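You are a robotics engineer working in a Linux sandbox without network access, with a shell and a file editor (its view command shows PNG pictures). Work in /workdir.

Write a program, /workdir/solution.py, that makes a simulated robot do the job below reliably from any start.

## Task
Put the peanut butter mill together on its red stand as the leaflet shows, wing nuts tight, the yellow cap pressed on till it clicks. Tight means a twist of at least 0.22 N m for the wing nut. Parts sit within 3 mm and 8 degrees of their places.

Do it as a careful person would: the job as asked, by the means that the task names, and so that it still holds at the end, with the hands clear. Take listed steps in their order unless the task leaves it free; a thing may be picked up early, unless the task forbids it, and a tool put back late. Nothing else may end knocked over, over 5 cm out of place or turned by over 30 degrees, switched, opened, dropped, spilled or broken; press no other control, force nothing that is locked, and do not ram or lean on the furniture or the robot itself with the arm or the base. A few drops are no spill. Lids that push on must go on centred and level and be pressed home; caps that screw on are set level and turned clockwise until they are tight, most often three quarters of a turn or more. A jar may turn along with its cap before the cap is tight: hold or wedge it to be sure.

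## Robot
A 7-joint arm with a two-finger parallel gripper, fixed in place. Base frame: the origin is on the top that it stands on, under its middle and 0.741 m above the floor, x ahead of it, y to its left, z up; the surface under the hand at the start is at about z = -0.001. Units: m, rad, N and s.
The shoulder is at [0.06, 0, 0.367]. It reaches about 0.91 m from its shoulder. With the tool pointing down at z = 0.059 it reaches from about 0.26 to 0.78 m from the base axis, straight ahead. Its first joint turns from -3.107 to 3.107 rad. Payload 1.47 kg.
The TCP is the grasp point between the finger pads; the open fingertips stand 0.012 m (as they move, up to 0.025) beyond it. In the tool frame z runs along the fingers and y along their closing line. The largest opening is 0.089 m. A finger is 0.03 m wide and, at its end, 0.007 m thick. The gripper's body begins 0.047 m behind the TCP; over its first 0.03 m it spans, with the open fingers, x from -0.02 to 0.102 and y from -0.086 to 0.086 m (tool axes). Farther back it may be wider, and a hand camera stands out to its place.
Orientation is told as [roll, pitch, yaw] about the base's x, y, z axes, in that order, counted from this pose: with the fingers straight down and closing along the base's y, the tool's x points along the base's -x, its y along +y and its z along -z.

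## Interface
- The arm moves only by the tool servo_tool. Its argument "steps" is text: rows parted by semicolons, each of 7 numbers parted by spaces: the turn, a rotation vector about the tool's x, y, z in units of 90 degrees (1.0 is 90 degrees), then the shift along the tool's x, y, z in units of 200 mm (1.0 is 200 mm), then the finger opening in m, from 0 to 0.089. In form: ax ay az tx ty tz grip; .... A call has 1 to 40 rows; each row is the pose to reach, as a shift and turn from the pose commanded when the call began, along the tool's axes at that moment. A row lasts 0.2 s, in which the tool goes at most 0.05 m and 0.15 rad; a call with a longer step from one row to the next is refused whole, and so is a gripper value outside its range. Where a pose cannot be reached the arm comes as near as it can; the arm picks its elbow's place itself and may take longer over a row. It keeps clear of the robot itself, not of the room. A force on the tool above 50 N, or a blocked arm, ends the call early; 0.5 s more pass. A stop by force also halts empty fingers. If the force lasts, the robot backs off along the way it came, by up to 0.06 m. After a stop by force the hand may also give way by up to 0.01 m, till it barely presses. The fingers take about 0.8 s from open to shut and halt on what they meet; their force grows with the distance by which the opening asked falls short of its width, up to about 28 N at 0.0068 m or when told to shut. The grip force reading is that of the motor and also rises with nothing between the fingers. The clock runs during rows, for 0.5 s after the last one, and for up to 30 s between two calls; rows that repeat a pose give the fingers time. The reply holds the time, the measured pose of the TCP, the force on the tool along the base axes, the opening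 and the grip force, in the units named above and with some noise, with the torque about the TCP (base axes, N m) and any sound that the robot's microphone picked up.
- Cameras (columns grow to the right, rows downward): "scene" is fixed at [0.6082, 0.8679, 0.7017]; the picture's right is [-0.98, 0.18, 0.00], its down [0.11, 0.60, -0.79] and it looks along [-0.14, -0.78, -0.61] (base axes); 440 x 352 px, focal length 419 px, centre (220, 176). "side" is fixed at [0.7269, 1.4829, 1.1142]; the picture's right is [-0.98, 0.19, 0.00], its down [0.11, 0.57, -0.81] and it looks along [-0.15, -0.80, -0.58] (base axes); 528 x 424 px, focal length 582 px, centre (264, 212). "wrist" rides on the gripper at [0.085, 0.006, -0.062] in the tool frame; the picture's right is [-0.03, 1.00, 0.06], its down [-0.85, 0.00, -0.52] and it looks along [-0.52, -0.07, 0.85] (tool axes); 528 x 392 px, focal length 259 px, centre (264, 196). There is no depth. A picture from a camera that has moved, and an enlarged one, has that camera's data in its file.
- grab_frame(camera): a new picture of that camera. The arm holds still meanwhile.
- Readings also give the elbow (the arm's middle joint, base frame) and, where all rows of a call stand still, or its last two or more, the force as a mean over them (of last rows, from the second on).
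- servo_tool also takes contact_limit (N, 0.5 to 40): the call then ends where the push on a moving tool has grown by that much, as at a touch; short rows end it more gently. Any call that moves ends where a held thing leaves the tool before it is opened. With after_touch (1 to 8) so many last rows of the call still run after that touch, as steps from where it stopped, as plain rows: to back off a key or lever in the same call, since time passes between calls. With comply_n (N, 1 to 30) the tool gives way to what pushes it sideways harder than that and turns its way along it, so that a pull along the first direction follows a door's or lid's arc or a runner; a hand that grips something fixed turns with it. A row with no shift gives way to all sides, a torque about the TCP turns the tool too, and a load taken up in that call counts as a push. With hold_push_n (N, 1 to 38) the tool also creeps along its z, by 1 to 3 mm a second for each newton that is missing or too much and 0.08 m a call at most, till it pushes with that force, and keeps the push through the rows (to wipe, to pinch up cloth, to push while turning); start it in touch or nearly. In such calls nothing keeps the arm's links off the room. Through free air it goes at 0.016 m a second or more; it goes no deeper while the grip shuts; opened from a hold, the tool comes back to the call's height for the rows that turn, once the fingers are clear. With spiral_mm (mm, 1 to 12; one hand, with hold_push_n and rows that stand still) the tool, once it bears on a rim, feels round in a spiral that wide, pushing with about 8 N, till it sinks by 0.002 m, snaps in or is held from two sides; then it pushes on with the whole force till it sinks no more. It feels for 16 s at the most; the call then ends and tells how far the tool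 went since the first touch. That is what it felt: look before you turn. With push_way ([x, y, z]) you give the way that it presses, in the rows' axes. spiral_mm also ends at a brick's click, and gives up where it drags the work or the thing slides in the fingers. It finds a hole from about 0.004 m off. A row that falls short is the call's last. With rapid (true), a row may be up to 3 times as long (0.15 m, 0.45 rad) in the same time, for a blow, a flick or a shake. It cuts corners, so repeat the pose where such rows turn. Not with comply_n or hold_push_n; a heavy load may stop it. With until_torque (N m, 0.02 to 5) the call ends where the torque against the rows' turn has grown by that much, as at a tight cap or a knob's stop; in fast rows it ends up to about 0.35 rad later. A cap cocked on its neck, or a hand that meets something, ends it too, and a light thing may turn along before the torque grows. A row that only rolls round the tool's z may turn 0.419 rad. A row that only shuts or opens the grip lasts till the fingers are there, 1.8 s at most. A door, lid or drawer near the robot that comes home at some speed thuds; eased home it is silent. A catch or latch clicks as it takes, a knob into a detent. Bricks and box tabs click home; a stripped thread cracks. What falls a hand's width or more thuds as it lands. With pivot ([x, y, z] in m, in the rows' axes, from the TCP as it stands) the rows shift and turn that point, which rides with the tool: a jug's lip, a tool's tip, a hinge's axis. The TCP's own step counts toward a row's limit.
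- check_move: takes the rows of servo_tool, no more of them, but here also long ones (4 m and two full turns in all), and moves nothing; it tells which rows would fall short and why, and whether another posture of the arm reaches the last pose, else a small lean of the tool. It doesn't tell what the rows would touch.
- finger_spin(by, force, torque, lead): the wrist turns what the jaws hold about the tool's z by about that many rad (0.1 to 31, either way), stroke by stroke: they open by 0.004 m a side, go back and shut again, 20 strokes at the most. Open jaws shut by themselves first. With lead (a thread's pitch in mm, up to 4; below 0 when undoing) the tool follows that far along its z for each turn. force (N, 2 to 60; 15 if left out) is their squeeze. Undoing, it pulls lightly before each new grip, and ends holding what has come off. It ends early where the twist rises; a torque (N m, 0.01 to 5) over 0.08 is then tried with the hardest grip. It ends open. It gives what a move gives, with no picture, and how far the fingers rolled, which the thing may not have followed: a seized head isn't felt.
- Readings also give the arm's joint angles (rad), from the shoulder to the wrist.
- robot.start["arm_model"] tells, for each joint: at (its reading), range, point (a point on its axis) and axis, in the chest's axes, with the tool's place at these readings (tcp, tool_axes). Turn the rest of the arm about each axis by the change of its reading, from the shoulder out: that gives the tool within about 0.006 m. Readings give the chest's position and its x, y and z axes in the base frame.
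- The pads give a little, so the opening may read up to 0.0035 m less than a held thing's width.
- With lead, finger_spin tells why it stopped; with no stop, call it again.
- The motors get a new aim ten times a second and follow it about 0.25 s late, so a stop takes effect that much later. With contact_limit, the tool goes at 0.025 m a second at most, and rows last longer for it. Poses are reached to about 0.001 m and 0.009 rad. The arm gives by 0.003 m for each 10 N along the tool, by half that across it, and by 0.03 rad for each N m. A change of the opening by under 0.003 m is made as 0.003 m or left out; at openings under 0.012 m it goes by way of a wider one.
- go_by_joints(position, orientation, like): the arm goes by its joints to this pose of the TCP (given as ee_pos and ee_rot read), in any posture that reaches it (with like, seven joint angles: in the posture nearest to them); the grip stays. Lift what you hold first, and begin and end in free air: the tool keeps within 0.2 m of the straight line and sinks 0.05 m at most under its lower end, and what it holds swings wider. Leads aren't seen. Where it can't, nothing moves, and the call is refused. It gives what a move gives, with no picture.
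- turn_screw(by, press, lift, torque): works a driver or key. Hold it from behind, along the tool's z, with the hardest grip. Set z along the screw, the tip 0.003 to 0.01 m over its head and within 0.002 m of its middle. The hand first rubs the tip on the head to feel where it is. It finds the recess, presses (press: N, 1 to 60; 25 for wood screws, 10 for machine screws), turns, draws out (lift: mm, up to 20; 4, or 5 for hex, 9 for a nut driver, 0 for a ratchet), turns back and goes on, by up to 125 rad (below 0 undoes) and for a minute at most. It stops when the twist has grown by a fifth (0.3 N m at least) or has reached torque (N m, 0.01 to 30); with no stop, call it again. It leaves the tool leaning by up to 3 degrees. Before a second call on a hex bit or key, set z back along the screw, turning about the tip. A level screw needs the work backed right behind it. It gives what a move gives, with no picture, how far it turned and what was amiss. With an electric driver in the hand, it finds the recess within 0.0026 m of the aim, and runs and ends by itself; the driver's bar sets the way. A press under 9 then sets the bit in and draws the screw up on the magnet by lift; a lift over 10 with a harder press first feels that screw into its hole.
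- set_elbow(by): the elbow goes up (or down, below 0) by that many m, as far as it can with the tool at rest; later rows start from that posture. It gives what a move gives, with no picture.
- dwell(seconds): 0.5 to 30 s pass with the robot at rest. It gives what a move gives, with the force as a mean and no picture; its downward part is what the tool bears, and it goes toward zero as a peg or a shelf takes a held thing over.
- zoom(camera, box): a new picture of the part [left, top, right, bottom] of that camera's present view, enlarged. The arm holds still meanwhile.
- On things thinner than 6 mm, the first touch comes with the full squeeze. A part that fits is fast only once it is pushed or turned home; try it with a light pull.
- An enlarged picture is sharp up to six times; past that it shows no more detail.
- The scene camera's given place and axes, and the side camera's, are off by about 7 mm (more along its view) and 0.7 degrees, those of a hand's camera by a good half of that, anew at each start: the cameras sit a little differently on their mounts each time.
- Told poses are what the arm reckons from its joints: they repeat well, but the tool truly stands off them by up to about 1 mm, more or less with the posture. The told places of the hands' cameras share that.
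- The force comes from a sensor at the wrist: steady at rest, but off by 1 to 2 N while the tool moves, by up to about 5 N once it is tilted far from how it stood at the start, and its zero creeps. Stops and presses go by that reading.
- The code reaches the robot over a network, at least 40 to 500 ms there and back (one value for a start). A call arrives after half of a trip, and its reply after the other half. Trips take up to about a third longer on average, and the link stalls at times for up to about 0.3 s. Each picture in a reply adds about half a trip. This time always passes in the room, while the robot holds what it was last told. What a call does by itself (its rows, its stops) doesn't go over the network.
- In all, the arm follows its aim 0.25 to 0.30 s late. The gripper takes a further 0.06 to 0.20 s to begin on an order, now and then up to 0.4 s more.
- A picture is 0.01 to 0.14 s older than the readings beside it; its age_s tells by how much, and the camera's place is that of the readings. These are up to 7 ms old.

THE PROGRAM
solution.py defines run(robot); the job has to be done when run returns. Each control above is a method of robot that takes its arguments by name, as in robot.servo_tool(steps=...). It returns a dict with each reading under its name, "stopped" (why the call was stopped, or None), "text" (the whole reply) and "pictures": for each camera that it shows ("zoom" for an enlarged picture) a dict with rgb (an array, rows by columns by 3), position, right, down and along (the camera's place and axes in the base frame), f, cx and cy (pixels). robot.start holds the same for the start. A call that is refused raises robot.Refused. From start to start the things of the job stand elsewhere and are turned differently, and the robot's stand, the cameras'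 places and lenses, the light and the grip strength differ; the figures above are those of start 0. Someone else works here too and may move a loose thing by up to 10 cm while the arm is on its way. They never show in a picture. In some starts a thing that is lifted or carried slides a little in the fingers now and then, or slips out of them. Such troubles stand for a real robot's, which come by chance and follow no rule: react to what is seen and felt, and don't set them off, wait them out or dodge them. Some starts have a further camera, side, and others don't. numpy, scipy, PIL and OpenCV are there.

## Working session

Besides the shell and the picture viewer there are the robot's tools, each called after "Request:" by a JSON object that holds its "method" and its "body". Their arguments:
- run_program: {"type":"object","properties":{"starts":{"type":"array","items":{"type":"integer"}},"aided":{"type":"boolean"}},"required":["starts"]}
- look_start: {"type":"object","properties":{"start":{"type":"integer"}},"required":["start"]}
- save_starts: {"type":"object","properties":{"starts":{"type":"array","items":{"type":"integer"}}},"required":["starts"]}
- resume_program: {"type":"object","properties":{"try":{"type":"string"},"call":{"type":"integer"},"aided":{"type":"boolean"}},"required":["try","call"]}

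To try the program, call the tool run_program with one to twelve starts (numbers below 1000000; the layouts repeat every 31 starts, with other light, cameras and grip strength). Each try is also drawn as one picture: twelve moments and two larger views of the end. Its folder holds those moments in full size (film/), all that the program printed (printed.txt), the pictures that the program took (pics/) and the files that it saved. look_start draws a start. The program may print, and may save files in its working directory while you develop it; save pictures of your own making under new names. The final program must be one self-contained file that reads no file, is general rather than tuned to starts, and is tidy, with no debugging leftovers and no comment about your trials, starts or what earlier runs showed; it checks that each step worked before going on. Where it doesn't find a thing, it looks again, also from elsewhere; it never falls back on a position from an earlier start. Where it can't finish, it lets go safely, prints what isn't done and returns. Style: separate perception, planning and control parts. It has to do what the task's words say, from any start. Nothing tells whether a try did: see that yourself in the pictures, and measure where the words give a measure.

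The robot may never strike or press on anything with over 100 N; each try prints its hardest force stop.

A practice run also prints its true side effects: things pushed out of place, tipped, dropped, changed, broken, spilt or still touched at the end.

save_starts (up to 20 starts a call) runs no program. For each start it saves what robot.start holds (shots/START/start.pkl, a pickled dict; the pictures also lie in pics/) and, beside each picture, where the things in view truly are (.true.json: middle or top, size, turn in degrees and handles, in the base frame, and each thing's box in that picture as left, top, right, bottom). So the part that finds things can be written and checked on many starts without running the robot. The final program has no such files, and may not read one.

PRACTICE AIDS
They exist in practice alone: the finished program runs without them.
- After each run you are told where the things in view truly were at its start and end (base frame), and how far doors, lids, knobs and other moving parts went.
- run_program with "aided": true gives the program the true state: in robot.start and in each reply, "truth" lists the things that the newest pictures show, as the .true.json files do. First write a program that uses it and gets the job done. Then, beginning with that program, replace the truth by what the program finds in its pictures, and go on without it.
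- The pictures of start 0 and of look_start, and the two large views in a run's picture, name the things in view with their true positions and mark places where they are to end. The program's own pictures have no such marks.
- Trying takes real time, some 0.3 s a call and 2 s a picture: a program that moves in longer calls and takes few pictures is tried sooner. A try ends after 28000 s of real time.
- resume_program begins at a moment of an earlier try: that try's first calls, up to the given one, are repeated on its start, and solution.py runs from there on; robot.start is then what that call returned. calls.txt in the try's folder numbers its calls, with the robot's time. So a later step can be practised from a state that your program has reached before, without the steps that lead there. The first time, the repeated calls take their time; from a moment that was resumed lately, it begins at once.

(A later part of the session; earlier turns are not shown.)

```bash
cd /workdir && cat src/60_control.py src/62_eye.py src/64_scout.py src/70_job.py
```

```text
# =============================================================================
# Control
# =============================================================================

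class Setback(Exception):
    """A step did not work out; it may be tried again."""


class Arm:
    """Moves the arm and keeps track of its readings and of the pose last commanded."""

    def __init__(self, robot):
        self.robot = robot
        self.model = ArmModel(robot.start)
        self.opening = min(robot.start["grip_width"], FULL_OPENING)
        self.has_clicked = False
        self.read(robot.start)
        self.aim = self.tool

    def read(self, reply):
        self.tool = Pose(np.array(reply["ee_pos"]),
                         Rotation.from_euler("xyz", reply["ee_rot"]).as_matrix() @ TOOL_DOWN)
        self.joints = np.array(reply["joint angles"])
        self.force = np.array(reply.get("mean force", reply["ft_force"]))
        self.torque = np.array(reply["moment"])
        self.width = reply["grip_width"]
        self.has_clicked |= bool(re.search("heard: .*(click|snap)", reply["text"]))
        self.stopped = reply["stopped"] or ("out of reach" if "out of reach" in reply["text"] else None)

    @property
    def is_holding(self):
        return self.width > self.opening + 2 * MM and "left the tool" not in (self.stopped or "")

    def servo(self, poses, **options):
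        """One servo call through these poses; tells whether it ran to its end."""
        begin, end, rows = self.aim, poses[-1], []
        for pose in poses:
            step = begin.inverse() @ pose
            numbers = (*turn_vector(step.R) / (np.pi / 2), *step.p / 0.2, min(self.opening, 0.0888))
            rows.append(" ".join(f"{n:.6f}" for n in numbers))
        try:
            self.read(self.robot.servo_tool(steps="; ".join(rows), **options))
        except self.robot.Refused as refusal:
            raise Setback(f"a move was refused ({refusal})")
        way = end.p - begin.p
        if not self.stopped:
            self.aim = end if norm(self.tool.p - end.p) < 4 * MM or norm(self.force) > 4 else self.tool
        elif "on the row's line" in self.stopped and begin.apart(end)[1] < 0.02:
            self.aim = begin.blend(end, (self.tool.p - begin.p) @ way / max(way @ way, 1e-12))
        else:
            self.aim = self.tool
        return not self.stopped

    def follow(self, poses, **options):
        return all(self.servo(poses[k:k + 40], **options) for k in range(0, len(poses), 40))

    def line(self, *corners, step=0.03):
        """Poses in short steps from the present aim through the corners."""
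        poses = []
        for a, b in zip((self.aim, *corners), corners):
            count = int(max(np.divide(a.apart(b), (step, 0.12)))) + 1
            poses += [a.blend(b, (k + 1) / count) for k in range(count)]
        return poses

    def move(self, pose, step=0.03, rest=0, **options):
        return self.follow(self.line(pose, step=step) + [pose] * rest, **options)

    def feel(self, pose, limit, step=4 * MM):
        """Moves slowly towards the pose; tells whether it got there without a touch."""
        return self.move(pose, step, contact_limit=limit)

    def spiral(self, push):
        """Bears down and feels round in a spiral, then follows the way in if there is one."""
        self.servo([self.aim] * 2, hold_push_n=push, spiral_mm=4, push_way=(-Z @ self.aim.R).tolist())
        self.aim = self.tool

    def grip(self, opening):
        opening = float(np.clip(opening, 0, FULL_OPENING))
        if abs(opening - self.opening) > 1 * MM:
            self.opening = opening
            self.follow([self.aim] * 2)

    def swing_to(self, pose, joints, halvings=3):
        """Goes to a pose by the joints, in the given posture; in shorter legs if it is refused."""
        angles = Rotation.from_matrix(pose.R @ TOOL_DOWN).as_euler("xyz")
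        try:
            self.read(self.robot.go_by_joints(position=pose.p.tolist(), orientation=angles.tolist(),
                                              like=joints.tolist()))
        except self.robot.Refused:
            halfway = (self.joints + joints) / 2
            if not halvings or np.abs(joints - halfway).max() < 0.1:
                return self.move(pose)
            return (self.swing_to(self.model.forward(halfway)[0], halfway, halvings - 1)
                    and self.swing_to(pose, joints, halvings - 1))
        arrived = not self.stopped and self.tool.apart(pose)[0] < 5 * MM
        self.aim = pose if arrived else self.tool
        return arrived

    def travel(self, pose, room, load=None):
        """Goes to a pose through free air; tells whether it got there."""
        goal = self.model.solve(pose)
        route = goal is not None and plan_route(self.model, room, self.joints, goal, self.width, load)
        if not route:
            return False
        poses = [self.model.forward(joints)[0] for joints in route[:-1]] + [pose]
        return all(self.swing_to(*leg) for leg in zip(poses, route))


class Eye:
    """The wrist camera."""

    def __init__(self, robot, arm):
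        self.robot, self.arm = robot, arm
        self.lens = View(robot.start["pictures"]["wrist"])
        self.told_mount = arm.tool.inverse() @ self.lens.told
        self.correction = Pose()

    @property
    def mount(self):
        return self.told_mount @ self.correction

    def enlarge(self, corner, size):
        box = [int(round(n)) for n in (*corner, *(corner + size))]
        return self.robot.zoom(camera="wrist", box=box)["pictures"]["zoom"]

    def view(self, picture):
        view = View(picture, self.correction)
        view.hand = Body(finger_shape(round(self.arm.width / MM)), view.told @ self.told_mount.inverse())
        return view

    def wide(self):
        return self.view(self.robot.grab_frame(camera="wrist")["pictures"]["wrist"])

    def quarters(self):
        size = 0.55 * self.lens.size
        return [self.view(self.enlarge((self.lens.size - size) * corner, size))
                for corner in itertools.product((0, 1), repeat=2)]

    def close_up(self, points, margin):
        """An enlarged picture that holds these points, with a margin (a length) round them."""
        local = (self.arm.tool @ self.mount).local(np.atleast_2d(points))
        scale = self.lens.f / np.maximum(local[:, 2:], 0.02)
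        low, high = ((local[:, :2] - margin) * scale).min(0), ((local[:, :2] + margin) * scale).max(0)
        finest = max(1 / 6, 0.16 * MM * scale.mean())
        size = self.lens.size * np.clip(((high - low) / self.lens.size).max(), finest, 1)
        corner = np.clip(self.lens.centre + (low + high - size) / 2, 0, self.lens.size - size)
        return self.view(self.enlarge(corner, size))


class Scout:
    """Takes the camera round the table."""

    def __init__(self, arm, eye):
        self.arm, self.eye = arm, eye
        self.variations = itertools.cycle(((1.0, 1.0, 0.0), (1.3, 0.85, 0.4), (0.6, 1.1, -0.4)))

    def sweep(self, angles):
        """The angles in the order that spares the wrist a long turn."""
        return angles[::-1] if self.arm.joints[6] < 0 else angles

    def pan(self, height):
        """Wide pictures all round the hand's place."""
        place, views = np.r_[self.arm.tool.p[:2], height], []
        for angle in self.sweep((-2.36, -0.79, 0.79, 2.36)):
            pose = Pose(place, leaning(self.arm.model.bearing(place) + angle))
            joints = self.arm.model.solve(pose)
            if joints is not None and self.arm.swing_to(pose, joints):
                views.append(self.eye.wide())
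        return views

    def circle(self, middle, radius, height, angles, room):
        """Stops with the camera looking down from each of some places round the middle."""
        mount, bearing = self.eye.mount, self.arm.model.bearing(middle)
        down = np.arctan2(-mount.R[0, 2], mount.R[2, 2])
        self.arm.grip(FULL_OPENING)
        for angle in self.sweep(angles):
            place = middle + radius * towards(bearing + angle) + height * Z
            for share, lean in ((0.6, down), (0.3, down), (0.6, 0.25), (0.3, 0.25), (0.3, 0.8)):
                axes = leaning(bearing + share * angle, lean)
                pose = Pose(place - axes @ mount.p, axes)
                if room.for_hand(pose, FULL_OPENING) > 0.025 and self.arm.travel(pose, room):
                    yield
                    break

    def fit_stand(self, stand, wides, close_ups, others, table_z=None):
        """Corrects the camera's mount in all these views, and the stand with it."""
        self.eye.correction, table_z = calibrate(wides, stand.pose.p, table_z)
        for view in (*close_ups, *others):
            view.pose = view.told @ self.eye.correction
        stand = stand.at(Pose(np.r_[stand.pose.p[:2], table_z], stand.pose.R))
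        guesses = [replace(stand, scale=scale) for scale in np.arange(0.88, 1.07, 0.02)]
        stand = scan(guesses, close_ups, 0.015, 2 * MM)[0][1]
        return refine(stand, close_ups, reach=3 * MM, x=0.01, y=0.01, yaw=0.1, scale=0.05)

    def touch_bowl(self, stand, room):
        """The height of the bowl's floor, by touch."""
        arm, opening = self.arm, 0.03
        floor = stand.point(0, 0, BOWL_FLOOR) + fingertip(opening) * Z
        bearing = arm.model.bearing(floor)
        pose = Pose(floor, leaning(bearing + wrap(stand.pose.yaw + np.pi / 2 - bearing, np.pi)))
        arm.grip(opening)
        if not (arm.travel(pose.shifted(0.11 * Z), room) and arm.move(pose.shifted(0.015 * Z))):
            raise Setback("the stand is out of reach")
        if arm.feel(pose.shifted(-0.015 * Z), 2.5):
            raise Setback("the stand's bowl is not where it was seen")
        height = arm.tool.p[2] - fingertip(arm.width)
        arm.move(pose.shifted(0.11 * Z))
        return height

    def survey(self):
        """Finds the stand, the leaflet and the parts, and corrects the camera's mount."""
        pan, stand = [], None
        for height in (0.42, 0.52, 0.33):
            if not stand:
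                pan += self.pan(height)
                stand = find_stand(pan, self.arm.tool.p)
        if not stand:
            raise Setback("the red stand is not to be seen")
        behind = stand.pose @ Pose(0.3 * Y)
        room = Room([stand, Body(LEAFLET, behind), Body(WALL, behind), Body(ROBOT_BASE, Pose())],
                    stand.pose.p[2], self.eye.mount)
        wides, quarters, close_ups = [], [], []
        for _ in self.circle(stand.pose.p, 0.2, 0.56, (-2.6, -1.57, -0.52, 0.52, 1.57, 2.6), room):
            wides.append(self.eye.wide())
            quarters += self.eye.quarters()
            close_ups.append(self.eye.close_up(stand.skin[::20], 0.008))
        if len(wides) < 2:
            raise Setback("the camera cannot be taken round the stand")
        stand = self.fit_stand(stand, pan + wides, close_ups, quarters)
        table_z = self.touch_bowl(stand, room) - BOWL_FLOOR * stand.scale * MM
        stand = self.fit_stand(stand, pan + wides, close_ups, quarters, table_z)
        scene = Scene(stand, find_leaflet(pan + wides, stand) or Body(LEAFLET, behind), wides)
        scene.identify(wides, quarters, stand.pose.p, 0.55, fallen=False)
        return scene

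    def comb(self, planner, part, step, place, half, radius, height, angles):
        """Goes round a place twice: to pick out where the part may be in that square, and to look there closely."""
        scene, model, seat = planner.scene, self.arm.model, planner.seat(step)
        middle = model.shoulder + np.clip(model.span(place), 0.3, 0.6) * towards(model.bearing(place))
        lap = partial(self.circle, np.r_[middle[:2], scene.table_z], radius, height, angles, planner.room())
        wides, quarters, close_ups, seat_views = [], [], [], []
        for _ in lap():
            wides.append(self.eye.wide())
            quarters += self.eye.quarters()
        scene.review(quarters)
        group = next(group for group in GROUPS if part.kind in group.kinds)
        suspects = list(itertools.islice(scene.suspects(group, wides, place, half), 3))
        for _ in lap():
            close_ups += [self.eye.close_up(suspect, seat.radius + group.reach) for suspect in suspects]
            if any(norm((lost - seat.middle)[:2]) < 0.07 for lost in part.lost_at):
                seat_views.append(self.eye.close_up(np.vstack([seat.skin, seat.skin + step.rise * Z]), 0.02))
        scene.spot_threaded(part, seat, step.rise * seat.scale, seat_views)
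        scene.identify(wides, close_ups + quarters, place, half, fallen=True)
        if not part.body:
            scene.spot_on_mill(part, quarters)

    def search(self, planner, part, step):
        """Looks for a missing part: round the place where it was lost, then all over the table."""
        rounds = [(place, 0.25, 0.1, 0.4, (-2.1, 0, 2.1)) for place in part.lost_at[-1:]]
        rounds += [(planner.scene.stand.pose.p, 0.65, 0.25, 0.5, (-2.7, -1.8, -0.9, 0, 0.9, 1.8, 2.7))]
        wider, higher, further = next(self.variations)
        for place, half, radius, height, angles in rounds:
            self.comb(planner, part, step, place, half, wider * radius, higher * height, np.add(angles, further))
            if part.body:
                return
        part.doubted_at.clear()
        raise Setback(f"the {part.kind.name} is not to be seen")


# =============================================================================
# The job
# =============================================================================

ATTEMPTS = 15


class Job:
    """Works through the leaflet's steps."""

    def __init__(self, robot):
        self.arm = Arm(robot)
        self.eye = Eye(robot, self.arm)
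        self.scout = Scout(self.arm, self.eye)
        self.hand, self.chosen = None, {}

    def prepare(self):
        self.scene = self.scout.survey()
        self.planner = Planner(self.arm.model, self.scene, self.eye.mount)
        self.hand = Hand(self.arm, self.eye, self.planner)
        self.fitter = Fitter(self.hand)

    def shift(self, part):
        """Moves a part to a better place or posture on the table; tells whether there was one."""
        plan = self.hand.approach(part, lambda: self.planner.to_table(part))
        if plan:
            self.hand.take(part, plan)
            self.hand.set_down()
        return plan is not None

    def place(self, part, step):
        """Brings a part to the step's seat, by way of the table if it needs another grip."""
        hand, planner = self.hand, self.planner
        if not part.body:
            self.scout.search(planner, part, step)
            if part.fitted:
                return
        for _ in range(6):
            if plan := hand.approach(part, lambda: planner.to_seat(part, step)):
                hand.take(part, plan)
                self.fitter.insert(step)
                return
            if not any(self.shift(other) for other in (part, *planner.neighbours(part))):
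                break
        self.scene.forget(part)
        raise Setback(f"there is no way to take the {part.kind.name}")

    def do(self, step):
        """Does what is left of a step; once begun, it keeps to the same one of two like parts."""
        if step not in self.chosen:
            self.chosen[step] = min(self.scene.of_kind(step.kind), key=lambda part: (part.fitted, not part.body))
        part = self.chosen[step]
        if not part.fitted:
            self.place(part, step)
        if step.kind is NUT:
            self.fitter.tighten(part)
        if step.kind is CAP:
            self.fitter.press(part)

    def withdraw(self):
        """Leaves the hand empty and well clear of everything."""
        self.hand.recover()
        self.arm.move(self.arm.aim.shifted(0.1 * Z))
        self.arm.grip(FULL_OPENING)

    def persist(self, action, *arguments):
        """Tries an action until it works; tells whether it did."""
        for attempt in range(ATTEMPTS):
            try:
                if attempt and self.hand:
                    self.hand.recover()
                action(*arguments)
                return True
            except Setback as setback:
                print(f"Setback: {setback}.")
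        return False


def run(robot):
    job, left = Job(robot), list(STEPS)
    if job.persist(job.prepare):
        while left and job.persist(job.do, left[0]):
            left.pop(0)
        job.persist(job.withdraw)
    print("Not done: " + ", ".join(step.kind.name for step in left) if left else "The mill is put together.")
```

```bash
cd /workdir && cat src/66_fitter.py src/37_inhand.py
```

```text
class Hand:
    """Takes parts, carries them and sets them down."""

    def __init__(self, arm, eye, planner):
        self.arm, self.eye, self.planner, self.scene = arm, eye, planner, planner.scene
        self.part = self.plan = self.load = None

    @property
    def held(self):
        """The held part's body, where it is now."""
        return self.load.at(self.arm.tool @ self.load.pose)

    def check(self, arrived):
        if self.load and not self.arm.is_holding:
            raise Setback(f"the {self.part.kind.name} slipped out of the fingers")
        if not arrived:
            raise Setback("the arm did not get through")

    def go(self, pose):
        distance, angle = self.arm.aim.apart(pose)
        if distance < 0.012 and angle < 0.06:
            self.check(self.arm.move(pose))
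        else:
            self.check(self.arm.travel(pose, self.planner.room(self.part), self.load))

    def approach(self, part, make_plan):
        """Goes over the part and looks at it closely; gives the transfer that suits it, or None."""
        for _ in range(4):
            plan = make_plan()
            if not plan:
                return None
            self.arm.grip(plan.source.opening)
            self.go(plan.source.path[-1])
            before = part.body.pose
            if not self.scene.refit(part, self.eye.close_up(part.body.skin, 0.012)):
                raise Setback(f"the {part.kind.name} is not where it was")
            shift, angle = before.apart(part.body.pose)
            if shift < 4 * MM and angle < 0.05:
                change = part.body.pose @ before.inverse()
                plan.source.path = [change @ pose for pose in plan.source.path]
                return plan
        raise Setback(f"the {part.kind.name} does not keep still")

    def miss(self, part, plan, what):
        """Backs out of a grasp that has failed; after two in a row the part is looked for anew."""
        _, risen, clear = plan.source.path
        self.arm.grip(plan.source.opening)
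        self.arm.follow(self.arm.line(risen, clear) if self.arm.tool.p[2] < risen.p[2] else self.arm.line(clear))
        part.misses += 1
        if part.misses % 2 == 0:
            self.scene.forget(part)
        raise Setback(what)

    def take(self, part, plan):
        arm, (grasp, risen, clear) = self.arm, plan.source.path
        if not (arm.move(risen.blend(clear, 0.25)) and arm.follow(arm.line(risen, grasp) + [grasp], contact_limit=5)):
            self.miss(part, plan, f"the fingers met something over the {part.kind.name}")
        arm.grip(0)
        misfit = abs(arm.width - plan.grip.width * part.body.scale * MM)
        if not arm.is_holding or misfit > 4 * MM and not plan.grip.rough:
            self.miss(part, plan, f"the {part.kind.name} is not between the fingers")
        part.misses = 0
        arm.has_clicked = False
        self.part, self.plan, self.load = part, plan, part.body.at(arm.tool.inverse() @ part.body.pose)
        self.check(arm.follow(arm.line(risen, clear, step=0.015)))

    def look(self, foot=(-np.inf, np.inf)):
        """Looks how the part lies between the fingers; touch may have told bounds for its foot's height."""
        view = self.eye.close_up(self.held.skin, 0.01)
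        body = locate_held(self.held, view, self.scene.bodies(self.part))
        if body:
            sight, z = body.middle - view.pose.p, body.pose.p[2]
            pose = body.pose.shifted(sight / sight[2] * (np.clip(z, *foot) - z))
            self.load = body.at(self.arm.tool.inverse() @ pose)

    def bring(self):
        """Takes the held part to just over where it goes."""
        _, hover, clear = self.plan.target.path
        self.go(clear)
        self.check(self.arm.move(hover, rest=2))
        if not self.plan.grip.rough:
            self.look()

    def aim_for(self, goal):
        """The pose to command so that the held part is at the goal (a pose)."""
        pose, period = self.held.pose, self.part.kind.period
        rotation = between(pose.R[:, 2], goal.R[:, 2])
        if period and self.part.kind is not NUT and goal.tilt < 0.1:
            rotation = turn(Z * wrap(turn_vector(goal.R @ (rotation @ pose.R).T)[2], period)) @ rotation
        axes = rotation @ self.arm.tool.R
        return Pose(goal.p - axes @ self.load.pose.p, axes)

    @property
    def swing(self):
        """By how much the held part has tipped between the fingers."""
        planned = self.plan.target.path[0].R.T @ self.plan.goal.pose.R[:, 2]
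        return norm(planned - self.load.pose.R[:, 2])

    def release(self):
        """Opens, and leaves as planned."""
        arm, (_, risen, clear) = self.arm, self.plan.target.path
        self.part.body = self.held
        self.part = self.load = None
        arm.grip(self.plan.target.opening)
        up = Pose(np.r_[arm.aim.p[:2], max(risen.p[2], arm.aim.p[2])], arm.aim.R)
        self.check(arm.follow(arm.line(up, up.shifted(clear.p - risen.p))))

    def set_down(self):
        """Puts the held part on the table, which rights it if it has tipped between the fingers."""
        arm, part, plan = self.arm, self.part, self.plan
        self.bring()
        aim = self.aim_for(plan.goal.pose) if self.swing < 0.15 else plan.target.path[0]
        self.check(arm.move(Pose(np.r_[aim.p[:2], arm.aim.p[2]], aim.R), rest=1))
        for limit in (1.5, 6, 6):
            if arm.tool.p[2] > aim.p[2] + 2.5 * MM:
                arm.feel(aim.shifted(-2.5 * MM * Z * (plan.grip is not ENDWAYS)), limit, 1 * MM)
                self.check(True)
        self.release()
        part.body = plan.goal
        if plan.target is not plan.source:
            part.body = part.kind.resting(np.r_[plan.goal.middle[:2], self.scene.table_z], plan.goal.pose.R, plan.goal.scale)
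            if not self.scene.refit(part, self.eye.close_up(part.body.skin, 0.025), fallen=plan.goal.pose.tilt > 0.1):
                raise Setback(f"the {part.kind.name} did not stay where it was put")

    def recover(self):
        """Gets the hand free after a setback; a part that it still holds is set aside."""
        if self.load and self.arm.is_holding:
            self.rise()
            self.check(True)
            self.plan = self.planner.aside(self.part, self.plan)
            self.set_down()
        elif self.load:
            self.part.body = self.held
            self.scene.forget(self.part)
            self.part = self.load = None
        self.rise()

    def rise(self):
        """Goes straight up until there is room round the hand and what it holds."""
        arm, room = self.arm, self.planner.room(self.part)
        for height in np.arange(0, 0.2, 0.01):
            pose = arm.aim.shifted(height * Z)
            points = pose.apply(self.load.skin if self.load else fingertip(arm.width) * Z[None])
            if min(room.for_hand(pose, arm.width), room.for_points(points), points[:, 2].min() - room.table_z) > 0.015:
                break
        if height:
            arm.move(pose, 0.01, contact_limit=20)


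PROBES = [np.array(probe) for probe in (
    (0, 0), (1, 0), (-1, 0), (0, 1), (0, -1), (1, 1), (-1, -1), (1, -1), (-1, 1), (2, 0), (-2, 0), (0, 2), (0, -2))]
NUT_END, NUT_PITCH = 122.5, 1.25
WING_OPENING = 14 * MM
TIGHT = 0.29
SLACK = 2.5 * MM
MOST_SWING = 0.25


class Fitter:
    """Puts parts on the mill and makes them fast."""

    def __init__(self, hand):
        self.hand, self.arm, self.eye = hand, hand.arm, hand.eye
        self.planner, self.scene = hand.planner, hand.scene
        self.free_force = np.zeros(3)

    def find_mouth(self, step, goal):
        """The goal's pose, set over the hole, stud or spindle as the camera sees it from here."""
        stand, hand = self.scene.stand, self.hand
        host = self.scene.of_kind(SPINDLE)[0].body if step.entry == SPINDLE_TOP else stand
        view = self.eye.close_up(stand.point(step.x, 0, step.entry), 0.03)
        others = [body for body in self.scene.bodies(hand.part) if body is not host] + [hand.held]
        return goal.pose.shifted((host.pose.p - stand.pose.p) * [1, 1, 0] + locate_host(host, view, others))

    def ledges(self, step):
        """The heights over the seat at which the part may bear."""
        return (np.array([*step.ledges, step.seat]) - step.seat) * self.scene.scale * MM

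    def lower(self, step, seat):
        """Feels down, slowly past the ledges; gives the height over the seat at which the part bears."""
        aim, ledges = self.hand.aim_for(seat), self.ledges(step)
        heights = [self.arm.aim.p[2] - aim.p[2]]
        while heights[-1] > -6 * MM:
            heights.append(heights[-1] - np.clip(np.abs(heights[-1] - ledges).min() / 3, 1 * MM, 5 * MM))
        self.arm.follow([aim.shifted(height * Z) for height in heights[1:]],
                        contact_limit=2.5 if step.kind is NUT else 5)
        self.hand.check(True)
        return self.hand.held.pose.p[2] - seat.p[2]

    def probes(self, step, seat):
        """Poses near the seat to try for a part that bears too early, first the way that it is pushed."""
        push = unit(self.arm.force[:2] - self.free_force[:2]) * (norm(self.arm.force[:2] - self.free_force[:2]) > 1.2)
        twist = 0.07 if step.kind.period == HEX or step.kind is CRANK else 0.015 if step.kind is UPPER else 0
        poses = [seat.shifted(np.r_[probe, 0] * MM) for probe in sorted(PROBES, key=lambda p: norm(p - push))]
        return poses[:1] + [seat.turned(Z * side * twist) for side in (1, -1) if twist] + poses[1:]

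    def feel_round(self, step, seat):
        """Feels round with a small part that bears too early; gives the pose at which it sank, or None."""
        if self.hand.load.radius > SMALL or not step.rise:
            return None
        before = self.hand.held.pose.p[2]
        self.arm.spiral(5)
        self.hand.check(True)
        foot = self.hand.held.pose.p
        return Pose(np.r_[foot[:2], seat.p[2]], seat.R) if foot[2] < before - 1 * MM else None

    def tap_round(self, step, seat, gap):
        """Lifts a part that bears too early and tries beside; gives the pose at which it sank, or None.

        Where it is caught on a ledge, that tells its height, and it is looked at again.
        """
        arm, hand, ledges = self.arm, self.hand, self.ledges(step)
        ledge, touched = ledges[np.abs(ledges - gap).argmin()], arm.tool.p[2]
        for count, other in enumerate(self.probes(step, seat)[:3 if self.only_rubs(step, gap) else None]):
            hand.check(arm.move(Pose(np.r_[arm.aim.p[:2], touched + 2.5 * MM], arm.aim.R), rest=1))
            if abs(ledge - gap) < 7 * MM and count % 5 == 0:
                hand.look(seat.p[2] + ledge + arm.tool.p[2] - touched + np.array([-2, 0.7]) * MM)
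            if hand.swing > MOST_SWING:
                raise Setback(f"the {hand.part.kind.name} has tipped between the fingers")
            lifted = hand.held.pose.p[2] - seat.p[2]
            hand.check(arm.move(hand.aim_for(other).shifted(lifted * Z), rest=1))
            if self.lower(step, other) < max(SLACK, lifted - 4.5 * MM):
                return other
        return None

    def only_rubs(self, step, gap):
        """Whether a part that bears so high over its seat is past all ledges and nearly down."""
        return gap < min(0.02, self.ledges(step)[-2] - 7 * MM)

    def work_in(self, step, seat):
        """Lowers the held part until it sits, or only rubs a little over its seat; tells whether it does."""
        self.free_force = self.arm.force
        slack = np.clip(self.lower(step, seat) - 2 * MM, SLACK, 4 * MM)
        for _ in range(8):
            gap = self.hand.held.pose.p[2] - seat.p[2]
            if gap < slack:
                return True
            seat = self.feel_round(step, seat) or self.tap_round(step, seat, gap)
            if not seat:
                break
        return self.only_rubs(step, gap)

    def insert(self, step):
        """Puts the held part in its place, lets go, and looks whether it sits."""
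        hand, part, goal = self.hand, self.hand.part, self.hand.plan.goal
        hand.bring()
        if hand.swing > MOST_SWING:
            raise Setback(f"the {part.kind.name} has tipped between the fingers")
        seat = self.find_mouth(step, goal)
        over = (step.rise * goal.scale + 5 * MM) * Z
        hand.check(self.arm.move(hand.aim_for(seat).shifted(over), rest=2))
        if not self.work_in(step, seat):
            raise Setback(f"the {part.kind.name} does not go down to its seat")
        hand.release()
        self.scene.spot_seated(part, goal, [self.eye.close_up(goal.skin, 0.01)])
        if not part.fitted:
            raise Setback(f"the {part.kind.name} is not seen in its seat")

    def wind(self, place, first, last, step, zero):
        """Turns the gripped nut from one yaw to another, or till it is tight; tells whether it is."""
        arm, yaws = self.arm, np.linspace(first, last, int((first - last) / step) + 2)[1:]
        arm.follow([Pose(place, leaning(yaw)) for yaw in yaws], until_torque=0.1)
        twists = [0.1 if arm.stopped else arm.torque[2] - zero]
        while max(twists[-2:]) > 0.07 and min(twists[-2:]) < TIGHT and len(twists) < 12:
            arm.follow([arm.aim.turned(-Z * np.clip(1.4 * (TIGHT + 0.02 - twists[-1]), 0, 0.1))] * 3)
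            twists.append(arm.torque[2] - zero)
        return len(twists) > 1 and min(twists[-2:]) >= TIGHT

    def tighten(self, nut):
        """Screws a wing nut down by half turns until it is tight."""
        arm, hand, stand = self.arm, self.hand, self.scene.stand
        last = arm.model.bearing(nut.body.pose.p) - np.pi / 2

        def on_wings(yaw, height):
            tips = stand.point(0, 0, max(height + 13, STUD_TOP + 1.5))[2]
            return Pose(np.r_[nut.body.pose.p[:2], tips + fingertip(4 * MM)], leaning(yaw))

        height = (nut.body.pose.p - stand.pose.p)[2] / stand.scale / MM
        arm.grip(WING_OPENING)
        now = last + (nut.body.pose.yaw - last) % np.pi
        hand.go(on_wings(now, height).shifted(0.07 * Z))
        self.scene.spot_seated(nut, nut.body, [self.eye.close_up(nut.body.skin, 0.01)])
        if not nut.fitted:
            raise Setback("the wing nut is not on its stud")
        yaw, zeros = last + (nut.body.pose.yaw - last) % np.pi, []
        for _ in range(24):
            grasp = on_wings(yaw, height)
            back = [Pose(grasp.p + 0.013 * Z, leaning(a)) for a in np.linspace(now, yaw, int(abs(yaw - now) / 0.38) + 2)]
            hand.check(arm.follow(arm.line(back[0]) + back[1:] + [back[-1], grasp, grasp], contact_limit=6))
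            zeros.append(arm.torque[2])
            arm.grip(0)
            if not 2 * MM < arm.width < 6 * MM:
                arm.grip(WING_OPENING)
                raise Setback("the wing nut's wings are not between the fingers")
            tight = self.wind(grasp.p, yaw, last, 0.26 if height > NUT_END + 2 else 0.1, np.mean(zeros[-6:]))
            height = max(NUT_END, height - NUT_PITCH * (yaw - last) / (2 * np.pi))
            nut.body = nut.body.at(Pose(np.r_[nut.body.pose.p[:2], stand.point(0, 0, height)[2]], turn(Z * arm.tool.yaw)))
            arm.grip(WING_OPENING)
            if tight:
                hand.check(arm.move(arm.aim.shifted(0.09 * Z)))
                return
            now, yaw = last + 1 + wrap(arm.aim.yaw - last - 1), last + np.pi
        raise Setback("the wing nut does not get tight")

    def press(self, cap):
        """Presses on the cap with shut fingers, harder and harder, until it clicks."""
        arm, hand = self.arm, self.hand
        access = self.planner.from_above(cap, cap.body.point(0, 0, 16), circle(12))
        if not access:
            raise Setback("there is no room to press on the cap")
        top, risen, clear = access.path
        arm.grip(0)
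        hand.go(clear)
        hand.check(arm.move(risen.shifted(6 * MM * Z), rest=1))
        if arm.feel(top.shifted(-6 * MM * Z), 3, 2 * MM):
            cap.fitted = False
            raise Setback("the cap is not under the fingers")
        for push in (10, 17, 24, 30, 35, 38):
            if not arm.has_clicked:
                arm.follow([arm.aim] * 8, hold_push_n=push)
        if not arm.has_clicked:
            arm.feel(arm.aim.shifted(-3 * MM * Z), 7, 0.3 * MM)
        hand.check(arm.follow(arm.line(risen, clear)))
        if not arm.has_clicked:
            raise Setback("the cap has not clicked")


# =============================================================================
# Perception: the part in the hand, and its place on the mill
# =============================================================================

def level_axes(tool):
    """Towards the camera's side, along the closing line, and up."""
    across = unit(tool.R[:, 1] * [1, 1, 0])
    return np.column_stack([np.cross(across, Z), across, Z])


def locate_held(body, view, others):
    """Where the picture shows a held part that should be as the body is, or None.

    The part may have stayed as it was, slid or spun between the pads, or swung about the closing line.
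    """
    axes, pads = level_axes(view.hand.pose), view.hand.pose.apply(0.02 * Z)

    def settle(guess, pitch):
        for _ in range(3):
            guess = refine(guess, [view], others, 1 * MM, axes, x=5 * MM, y=1 * MM, z=5 * MM, pitch=pitch, yaw=0.1)
        return support(guess, [view], others)[0], guess

    def best_of(angles, axis, pivot, pitch):
        guesses = [body.at(body.pose.turned(axis * angle, pivot)) for angle in angles]
        guesses = [guess for _, guess in scan(guesses, [view], 0.012, 0.8 * MM, others, axes.T[::2], keep=2)]
        return best_scored(settle(guess, pitch) for guess in (fit, *guesses))

    fit = refine(body, [view], others, 1.5 * MM, axes, x=1 * MM, y=1 * MM, yaw=0.1)
    score = support(fit, [view], others)[0]
    spins = np.linspace(-0.16, 0.16, 17) if body.radius > 0.06 else [0]
    slid_score, slid = best_of(spins, body.pose.R[:, 2], body.pose.p, 0.001)
    if slid_score > score + 0.03 or slid_score > score and abs(slid.middle[2] - fit.middle[2]) > 2 * MM:
        score, fit = slid_score, slid
    swings = np.linspace(-0.3, 0.3, 13) if score > 0.5 else np.linspace(-0.9, 0.9, 31)
    swung_score, swung = best_of(swings, axes[:, 1], pads, 0.1)
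    if swung_score > score + 0.06 and body.pose.apart(swung.pose)[1] * body.radius > 1.5 * MM:
        score, fit = swung_score, swung
    return fit if score > 0.4 else None


def locate_host(host, view, others):
    """By how much the picture shows the stand or the spindle to be off its known place."""
    guesses = host, scan([host], [view], 3.5 * MM, 0.6 * MM, others)[0][1]
    fits = [refine(guess, [view], others, 1.2 * MM, x=1 * MM, y=1 * MM) for guess in guesses]
    scores = [support(fit, [view], others)[0] - 20 * norm(fit.pose.p - host.pose.p) for fit in fits]
    return (fits[np.argmax(scores)].pose.p - host.pose.p) * (max(scores) > 0.45)
```

```bash
cd /workdir && cat src/50_plan.py
```

```text
# =============================================================================
# Planning: the arm's reach, the hand's room, routes and grasps
# =============================================================================

class ArmModel:
    """Forward and inverse kinematics from the model that the robot tells."""

    def __init__(self, start):
        model = start["arm_model"]
        chest = Pose(np.array(start["chest position"]),
                     turn(turn_vector(np.array(start["chest axes"]).T)))
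        self.home = np.array(model["at"])
        self.low, self.high = np.array(model["range"]).T + [[0.06], [-0.06]]
        self.low[3] = 0.52
        self.low[6] += 0.12
        self.high[6] -= 0.12
        self.points = chest.apply(np.array(model["point"]))
        self.axes = unit(np.array(model["axis"]) @ chest.R.T)
        self.tool = chest @ Pose(np.array(model["tcp"]),
                                 turn(turn_vector(np.array(model["tool_axes"]).T)))
        self.shoulder = self.points[0]

    def forward(self, joints):
        """The tool's pose, and a point on each joint's axis and that axis."""
        link, points, axes = Pose(), [], []
        for point, axis, angle in zip(self.points, self.axes, joints - self.home):
            points.append(link.apply(point))
            axes.append(link.R @ axis)
            rotation = turn(axis * angle)
            link = link @ Pose(point - rotation @ point, rotation)
        return link @ self.tool, np.array(points), np.array(axes)

    def bearing(self, point):
        return heading(point - self.shoulder)

    def span(self, point):
        return norm((point - self.shoulder)[..., :2])

    def awkwardness(self, joints):
        """Grows from 0 to 1 as a joint nears its limit or the wrist straightens, and on as that bends up."""
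        slack = min((joints - self.low).min(), (self.high - joints).min(), joints[5])
        return np.clip(1 - slack / 0.3, 0, 1.5)

    def solve(self, pose):
        """Joint angles for the pose, with the elbow up and little twist in the arm, or None."""
        wrist = pose.p - 0.25 * pose.R[:, 2]
        if norm(wrist - self.shoulder) > 0.725:
            return None
        bearing = self.bearing(wrist)
        roll = wrap(bearing - heading(pose.R[:, 1]) - np.pi / 2)
        wrist_down = self.settle(pose, [bearing, 0.2, 0, 1.8, 0, 0.9, roll], afresh=True)
        if wrist_down is not None and abs(wrist_down[4]) < 2:
            return wrist_down
        wrist_up = self.settle(pose, [bearing, 0.7, 0, 2.4, 0, -1.2, roll], afresh=True)
        return wrist_up if wrist_up is not None and abs(wrist_up[4]) < 1.1 else wrist_down

    def settle(self, pose, seed, afresh=False):
        """Joint angles for the pose that are near the seed, or None."""
        joints = np.array(seed, float)
        twist = np.array([0, 0, 1.0, 0, 0.6, 0, 0])
        for round_ in range(40):
            tool, points, axes = self.forward(joints)
            error = np.r_[pose.p - tool.p, 0.3 * cv2.Rodrigues(pose.R @ tool.R.T)[0].ravel()]
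            if round_ > 8 * afresh and np.abs(error).max() < 1e-4:
                break
            rates = np.vstack([np.cross(axes, tool.p - points).T, 0.3 * axes.T])
            ease = -0.7 * twist * joints * (round_ < 8)
            step = ease + rates.T @ np.linalg.solve(rates @ rates.T + 1e-5 * np.eye(6), error - rates @ ease)
            joints += step / max(1.0, np.abs(step).max() / 0.4)
        else:
            return None
        if afresh:
            joints[6] = wrap(joints[6])
        return joints if self.allows(joints, points) else None

    def allows(self, joints, points):
        return ((joints > self.low) & (joints < self.high)).all() and norm((points[3] - CAMERA_POST)[:2]) > 0.11


PAD_HALF = 16 * MM
FULL_OPENING = 89 * MM


def fingertip(opening):
    """How far the fingertips stand beyond the TCP."""
    return np.interp(opening / MM, (0, 10, 20, 30, 40, 55, 70, 89),
                     (24.4, 25.2, 25.4, 25.1, 24.2, 22.1, 18.7, 12.1)) * MM


@lru_cache(maxsize=None)
def finger_boxes(opening_mm):
    """The fingers and their links as boxes in the tool frame (mm)."""
    y, tip = opening_mm / 2, fingertip(opening_mm * MM) / MM
    one = [(-16, 16, y, y + 7.5, tip - 41, tip), (-9, 9, y + 7, y + 15, tip - 45, tip - 8),
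           (-14.5, 14.5, min(y + 4, 22), y + 19, -50, tip - 40), (-7, 7, y + 17, y + 35, -70, tip - 46),
           (-7, 7, y + 30, min(y + 52, 87), -95, tip - 58)]
    return np.array(one + [(x0, x1, -y1, -y0, z0, z1) for x0, x1, y0, y1, z0, z1 in one])


@lru_cache(maxsize=None)
def finger_shape(opening_mm):
    return Shape(*(box(*b, step=20) for b in finger_boxes(opening_mm)), box(-26, 26, -53, 53, -90, -47, step=20))


class Room:
    """Tells how much room the hand, the arm and a held thing have among some bodies."""

    def __init__(self, bodies, table_z, camera):
        self.points = np.vstack([b.skin for b in bodies])
        self.tree = cKDTree(self.points)
        self.table_z = table_z
        x, y, z = camera.apply(-16 * MM * Z) / MM
        self.bulk = np.array([(-26, 26, -53, 53, -85, -47), (-37, 37, -53, 53, -150, -85),
                              (-58, -33, -18, 18, -121, -82), (30, x, y - 12, y + 12, -130, z - 5),
                              (x - 19, x + 19, y - 17, y + 17, z - 19, z + 19), (-44, 44, -58, 58, -300, -150)])

    def hand_boxes(self, opening):
        """The middles and half sizes of the hand's boxes, and how much bigger each one counts."""
        fingers = finger_boxes(round(opening / MM))
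        boxes = np.vstack([fingers, self.bulk]) * MM
        spare = np.r_[np.zeros(len(fingers)), np.full(len(self.bulk), 3 * MM)]
        return (boxes[:, ::2] + boxes[:, 1::2]) / 2, (boxes[:, 1::2] - boxes[:, ::2]) / 2, spare

    def over_table(self, tool, opening):
        """How high each of the hand's boxes is over the table."""
        middles, halves, spare = self.hand_boxes(opening)
        return tool.apply(middles)[:, 2] - halves @ np.abs(tool.R[2]) - spare - self.table_z

    def for_hand(self, tool, opening, enough=0.03):
        """The least gap round the hand; the fingers may come as near to the table as they like."""
        heights = self.over_table(tool, opening)
        if heights.min() < 0:
            return heights.min()
        middles, halves, spare = self.hand_boxes(opening)
        centres, gap = tool.apply(middles), min(enough, heights[spare > 0].min())
        nearest = self.tree.query(centres, distance_upper_bound=0.25)[0] - norm(halves) - spare
        for k in np.argsort(nearest):
            if nearest[k] > gap or gap < 0:
                break
            near = self.tree.query_ball_point(centres[k], norm(halves[k]) + gap + spare[k] + 1e-6)
            out = np.abs(tool.local(self.points[near]) - middles[k]) - halves[k]
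            gap = min(gap, (norm(np.maximum(out, 0)) + np.minimum(out.max(1), 0)).min() - spare[k])
        return gap

    def for_points(self, points, enough=0.03):
        return min(enough, self.tree.query(points, distance_upper_bound=enough)[0].min())

    def for_arm(self, joint_points, enough=0.03):
        thickness = 0.075
        return self.for_points(np.linspace(joint_points[3], joint_points[5], 8), enough + thickness) - thickness


def even_legs(model, a, b, tipping, depth=4):
    """Postures from a on to b between which the tool does not dip, nor tip by more than that; or None."""
    first, last = model.forward(a)[0], model.forward(b)[0]

    def evened(share):
        tool = model.forward(a + share * (b - a))[0]
        up = unit(first.R[2] + share * (last.R[2] - first.R[2]))
        height = max(tool.p[2], first.p[2] + share * (last.p[2] - first.p[2]))
        pose = Pose(np.r_[tool.p[:2], height], between(tool.R @ up, Z) @ tool.R)
        return pose, max(np.divide(tool.apart(pose), (0.04, tipping)))

    if max(evened(share)[1] for share in (0.25, 0.5, 0.75)) < 1:
        return [b]
    halfway = model.settle(evened(0.5)[0], (a + b) / 2) if depth else None
    before = halfway is not None and even_legs(model, a, halfway, tipping, depth - 1)
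    after = before and even_legs(model, halfway, b, tipping, depth - 1)
    return before + after if after else None


def plan_route(model, room, start, goal, opening, load=None):
    """Postures that lead from start to goal in straight joint moves through free air, or None.

    The load is a held body, placed in the tool frame; it is kept as steady as the way allows.
    """
    def gap(joints):
        tool, points, _ = model.forward(joints)
        gaps = [room.for_hand(tool, opening), room.for_arm(points),
                tool.apply(fingertip(opening) * Z)[2] - room.table_z]
        if load is not None:
            skin = tool.apply(load.skin[::5])
            gaps += [room.for_points(skin), skin[:, 2].min() - room.table_z]
        return min(gaps)

    def detours(joints):
        tool = model.forward(joints)[0]
        inner = model.shoulder + 0.42 * towards(model.bearing(tool.p))
        places = [np.r_[(tool.p + inner)[:2] / 2, 0.33], np.r_[inner[:2], 0.47], tool.p + 0.1 * Z, tool.p + 0.22 * Z,
                  *(tool.p + 0.06 * Z + 0.06 * towards(circle(6)))]
        options = [model.settle(Pose(place, tool.R), joints) for place in places]
        options.append(model.solve(Pose(places[1], leaning(model.bearing(tool.p), 0.4))))
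        return [option for option in options if option is not None and gap(option) > 0.01]

    def length(a, b):
        return np.abs(b - a) @ [0.6, 0.6, 0.4, 0.5, 0.25, 0.3, 0.15]

    @lru_cache(maxsize=None)
    def free_legs(a, b, tipping, margin):
        legs = even_legs(model, nodes[a], nodes[b], tipping) or ([nodes[b]] if tipping > 1 else [])
        postures = [p + share * (q - p) for p, q in zip([nodes[a], *legs], legs)
                    for share in spaced(length(p, q), 0.035, 2)]
        for k in np.argsort(np.arange(len(postures)) % 4):
            need = min(margin, 0.7 * gaps[a] + 0.002 * k, 0.7 * gaps[b] + 0.002 * (len(postures) - 1 - k))
            if gap(postures[k]) < need:
                return []
        return legs

    nodes = np.array([start, goal, *detours(start), *detours(goal)])
    gaps = [gap(node) for node in nodes]
    for tipping, margin in ((0.12, 0.025), (0.12, 0.012), (0.3, 0.012), (3, 0.006)):
        costs = 0.2 + length(nodes[:, None], nodes)
        while (onward := dijkstra(costs, indices=1, return_predecessors=True)[1])[0] >= 0:
            node, route = 0, []
            while node != 1 and (legs := free_legs(node, onward[node], tipping if load else 3, margin)):
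                node, route = onward[node], route + legs
            if node == 1:
                return route
            costs[node, onward[node]] = costs[onward[node], node] = np.inf
    return None
```

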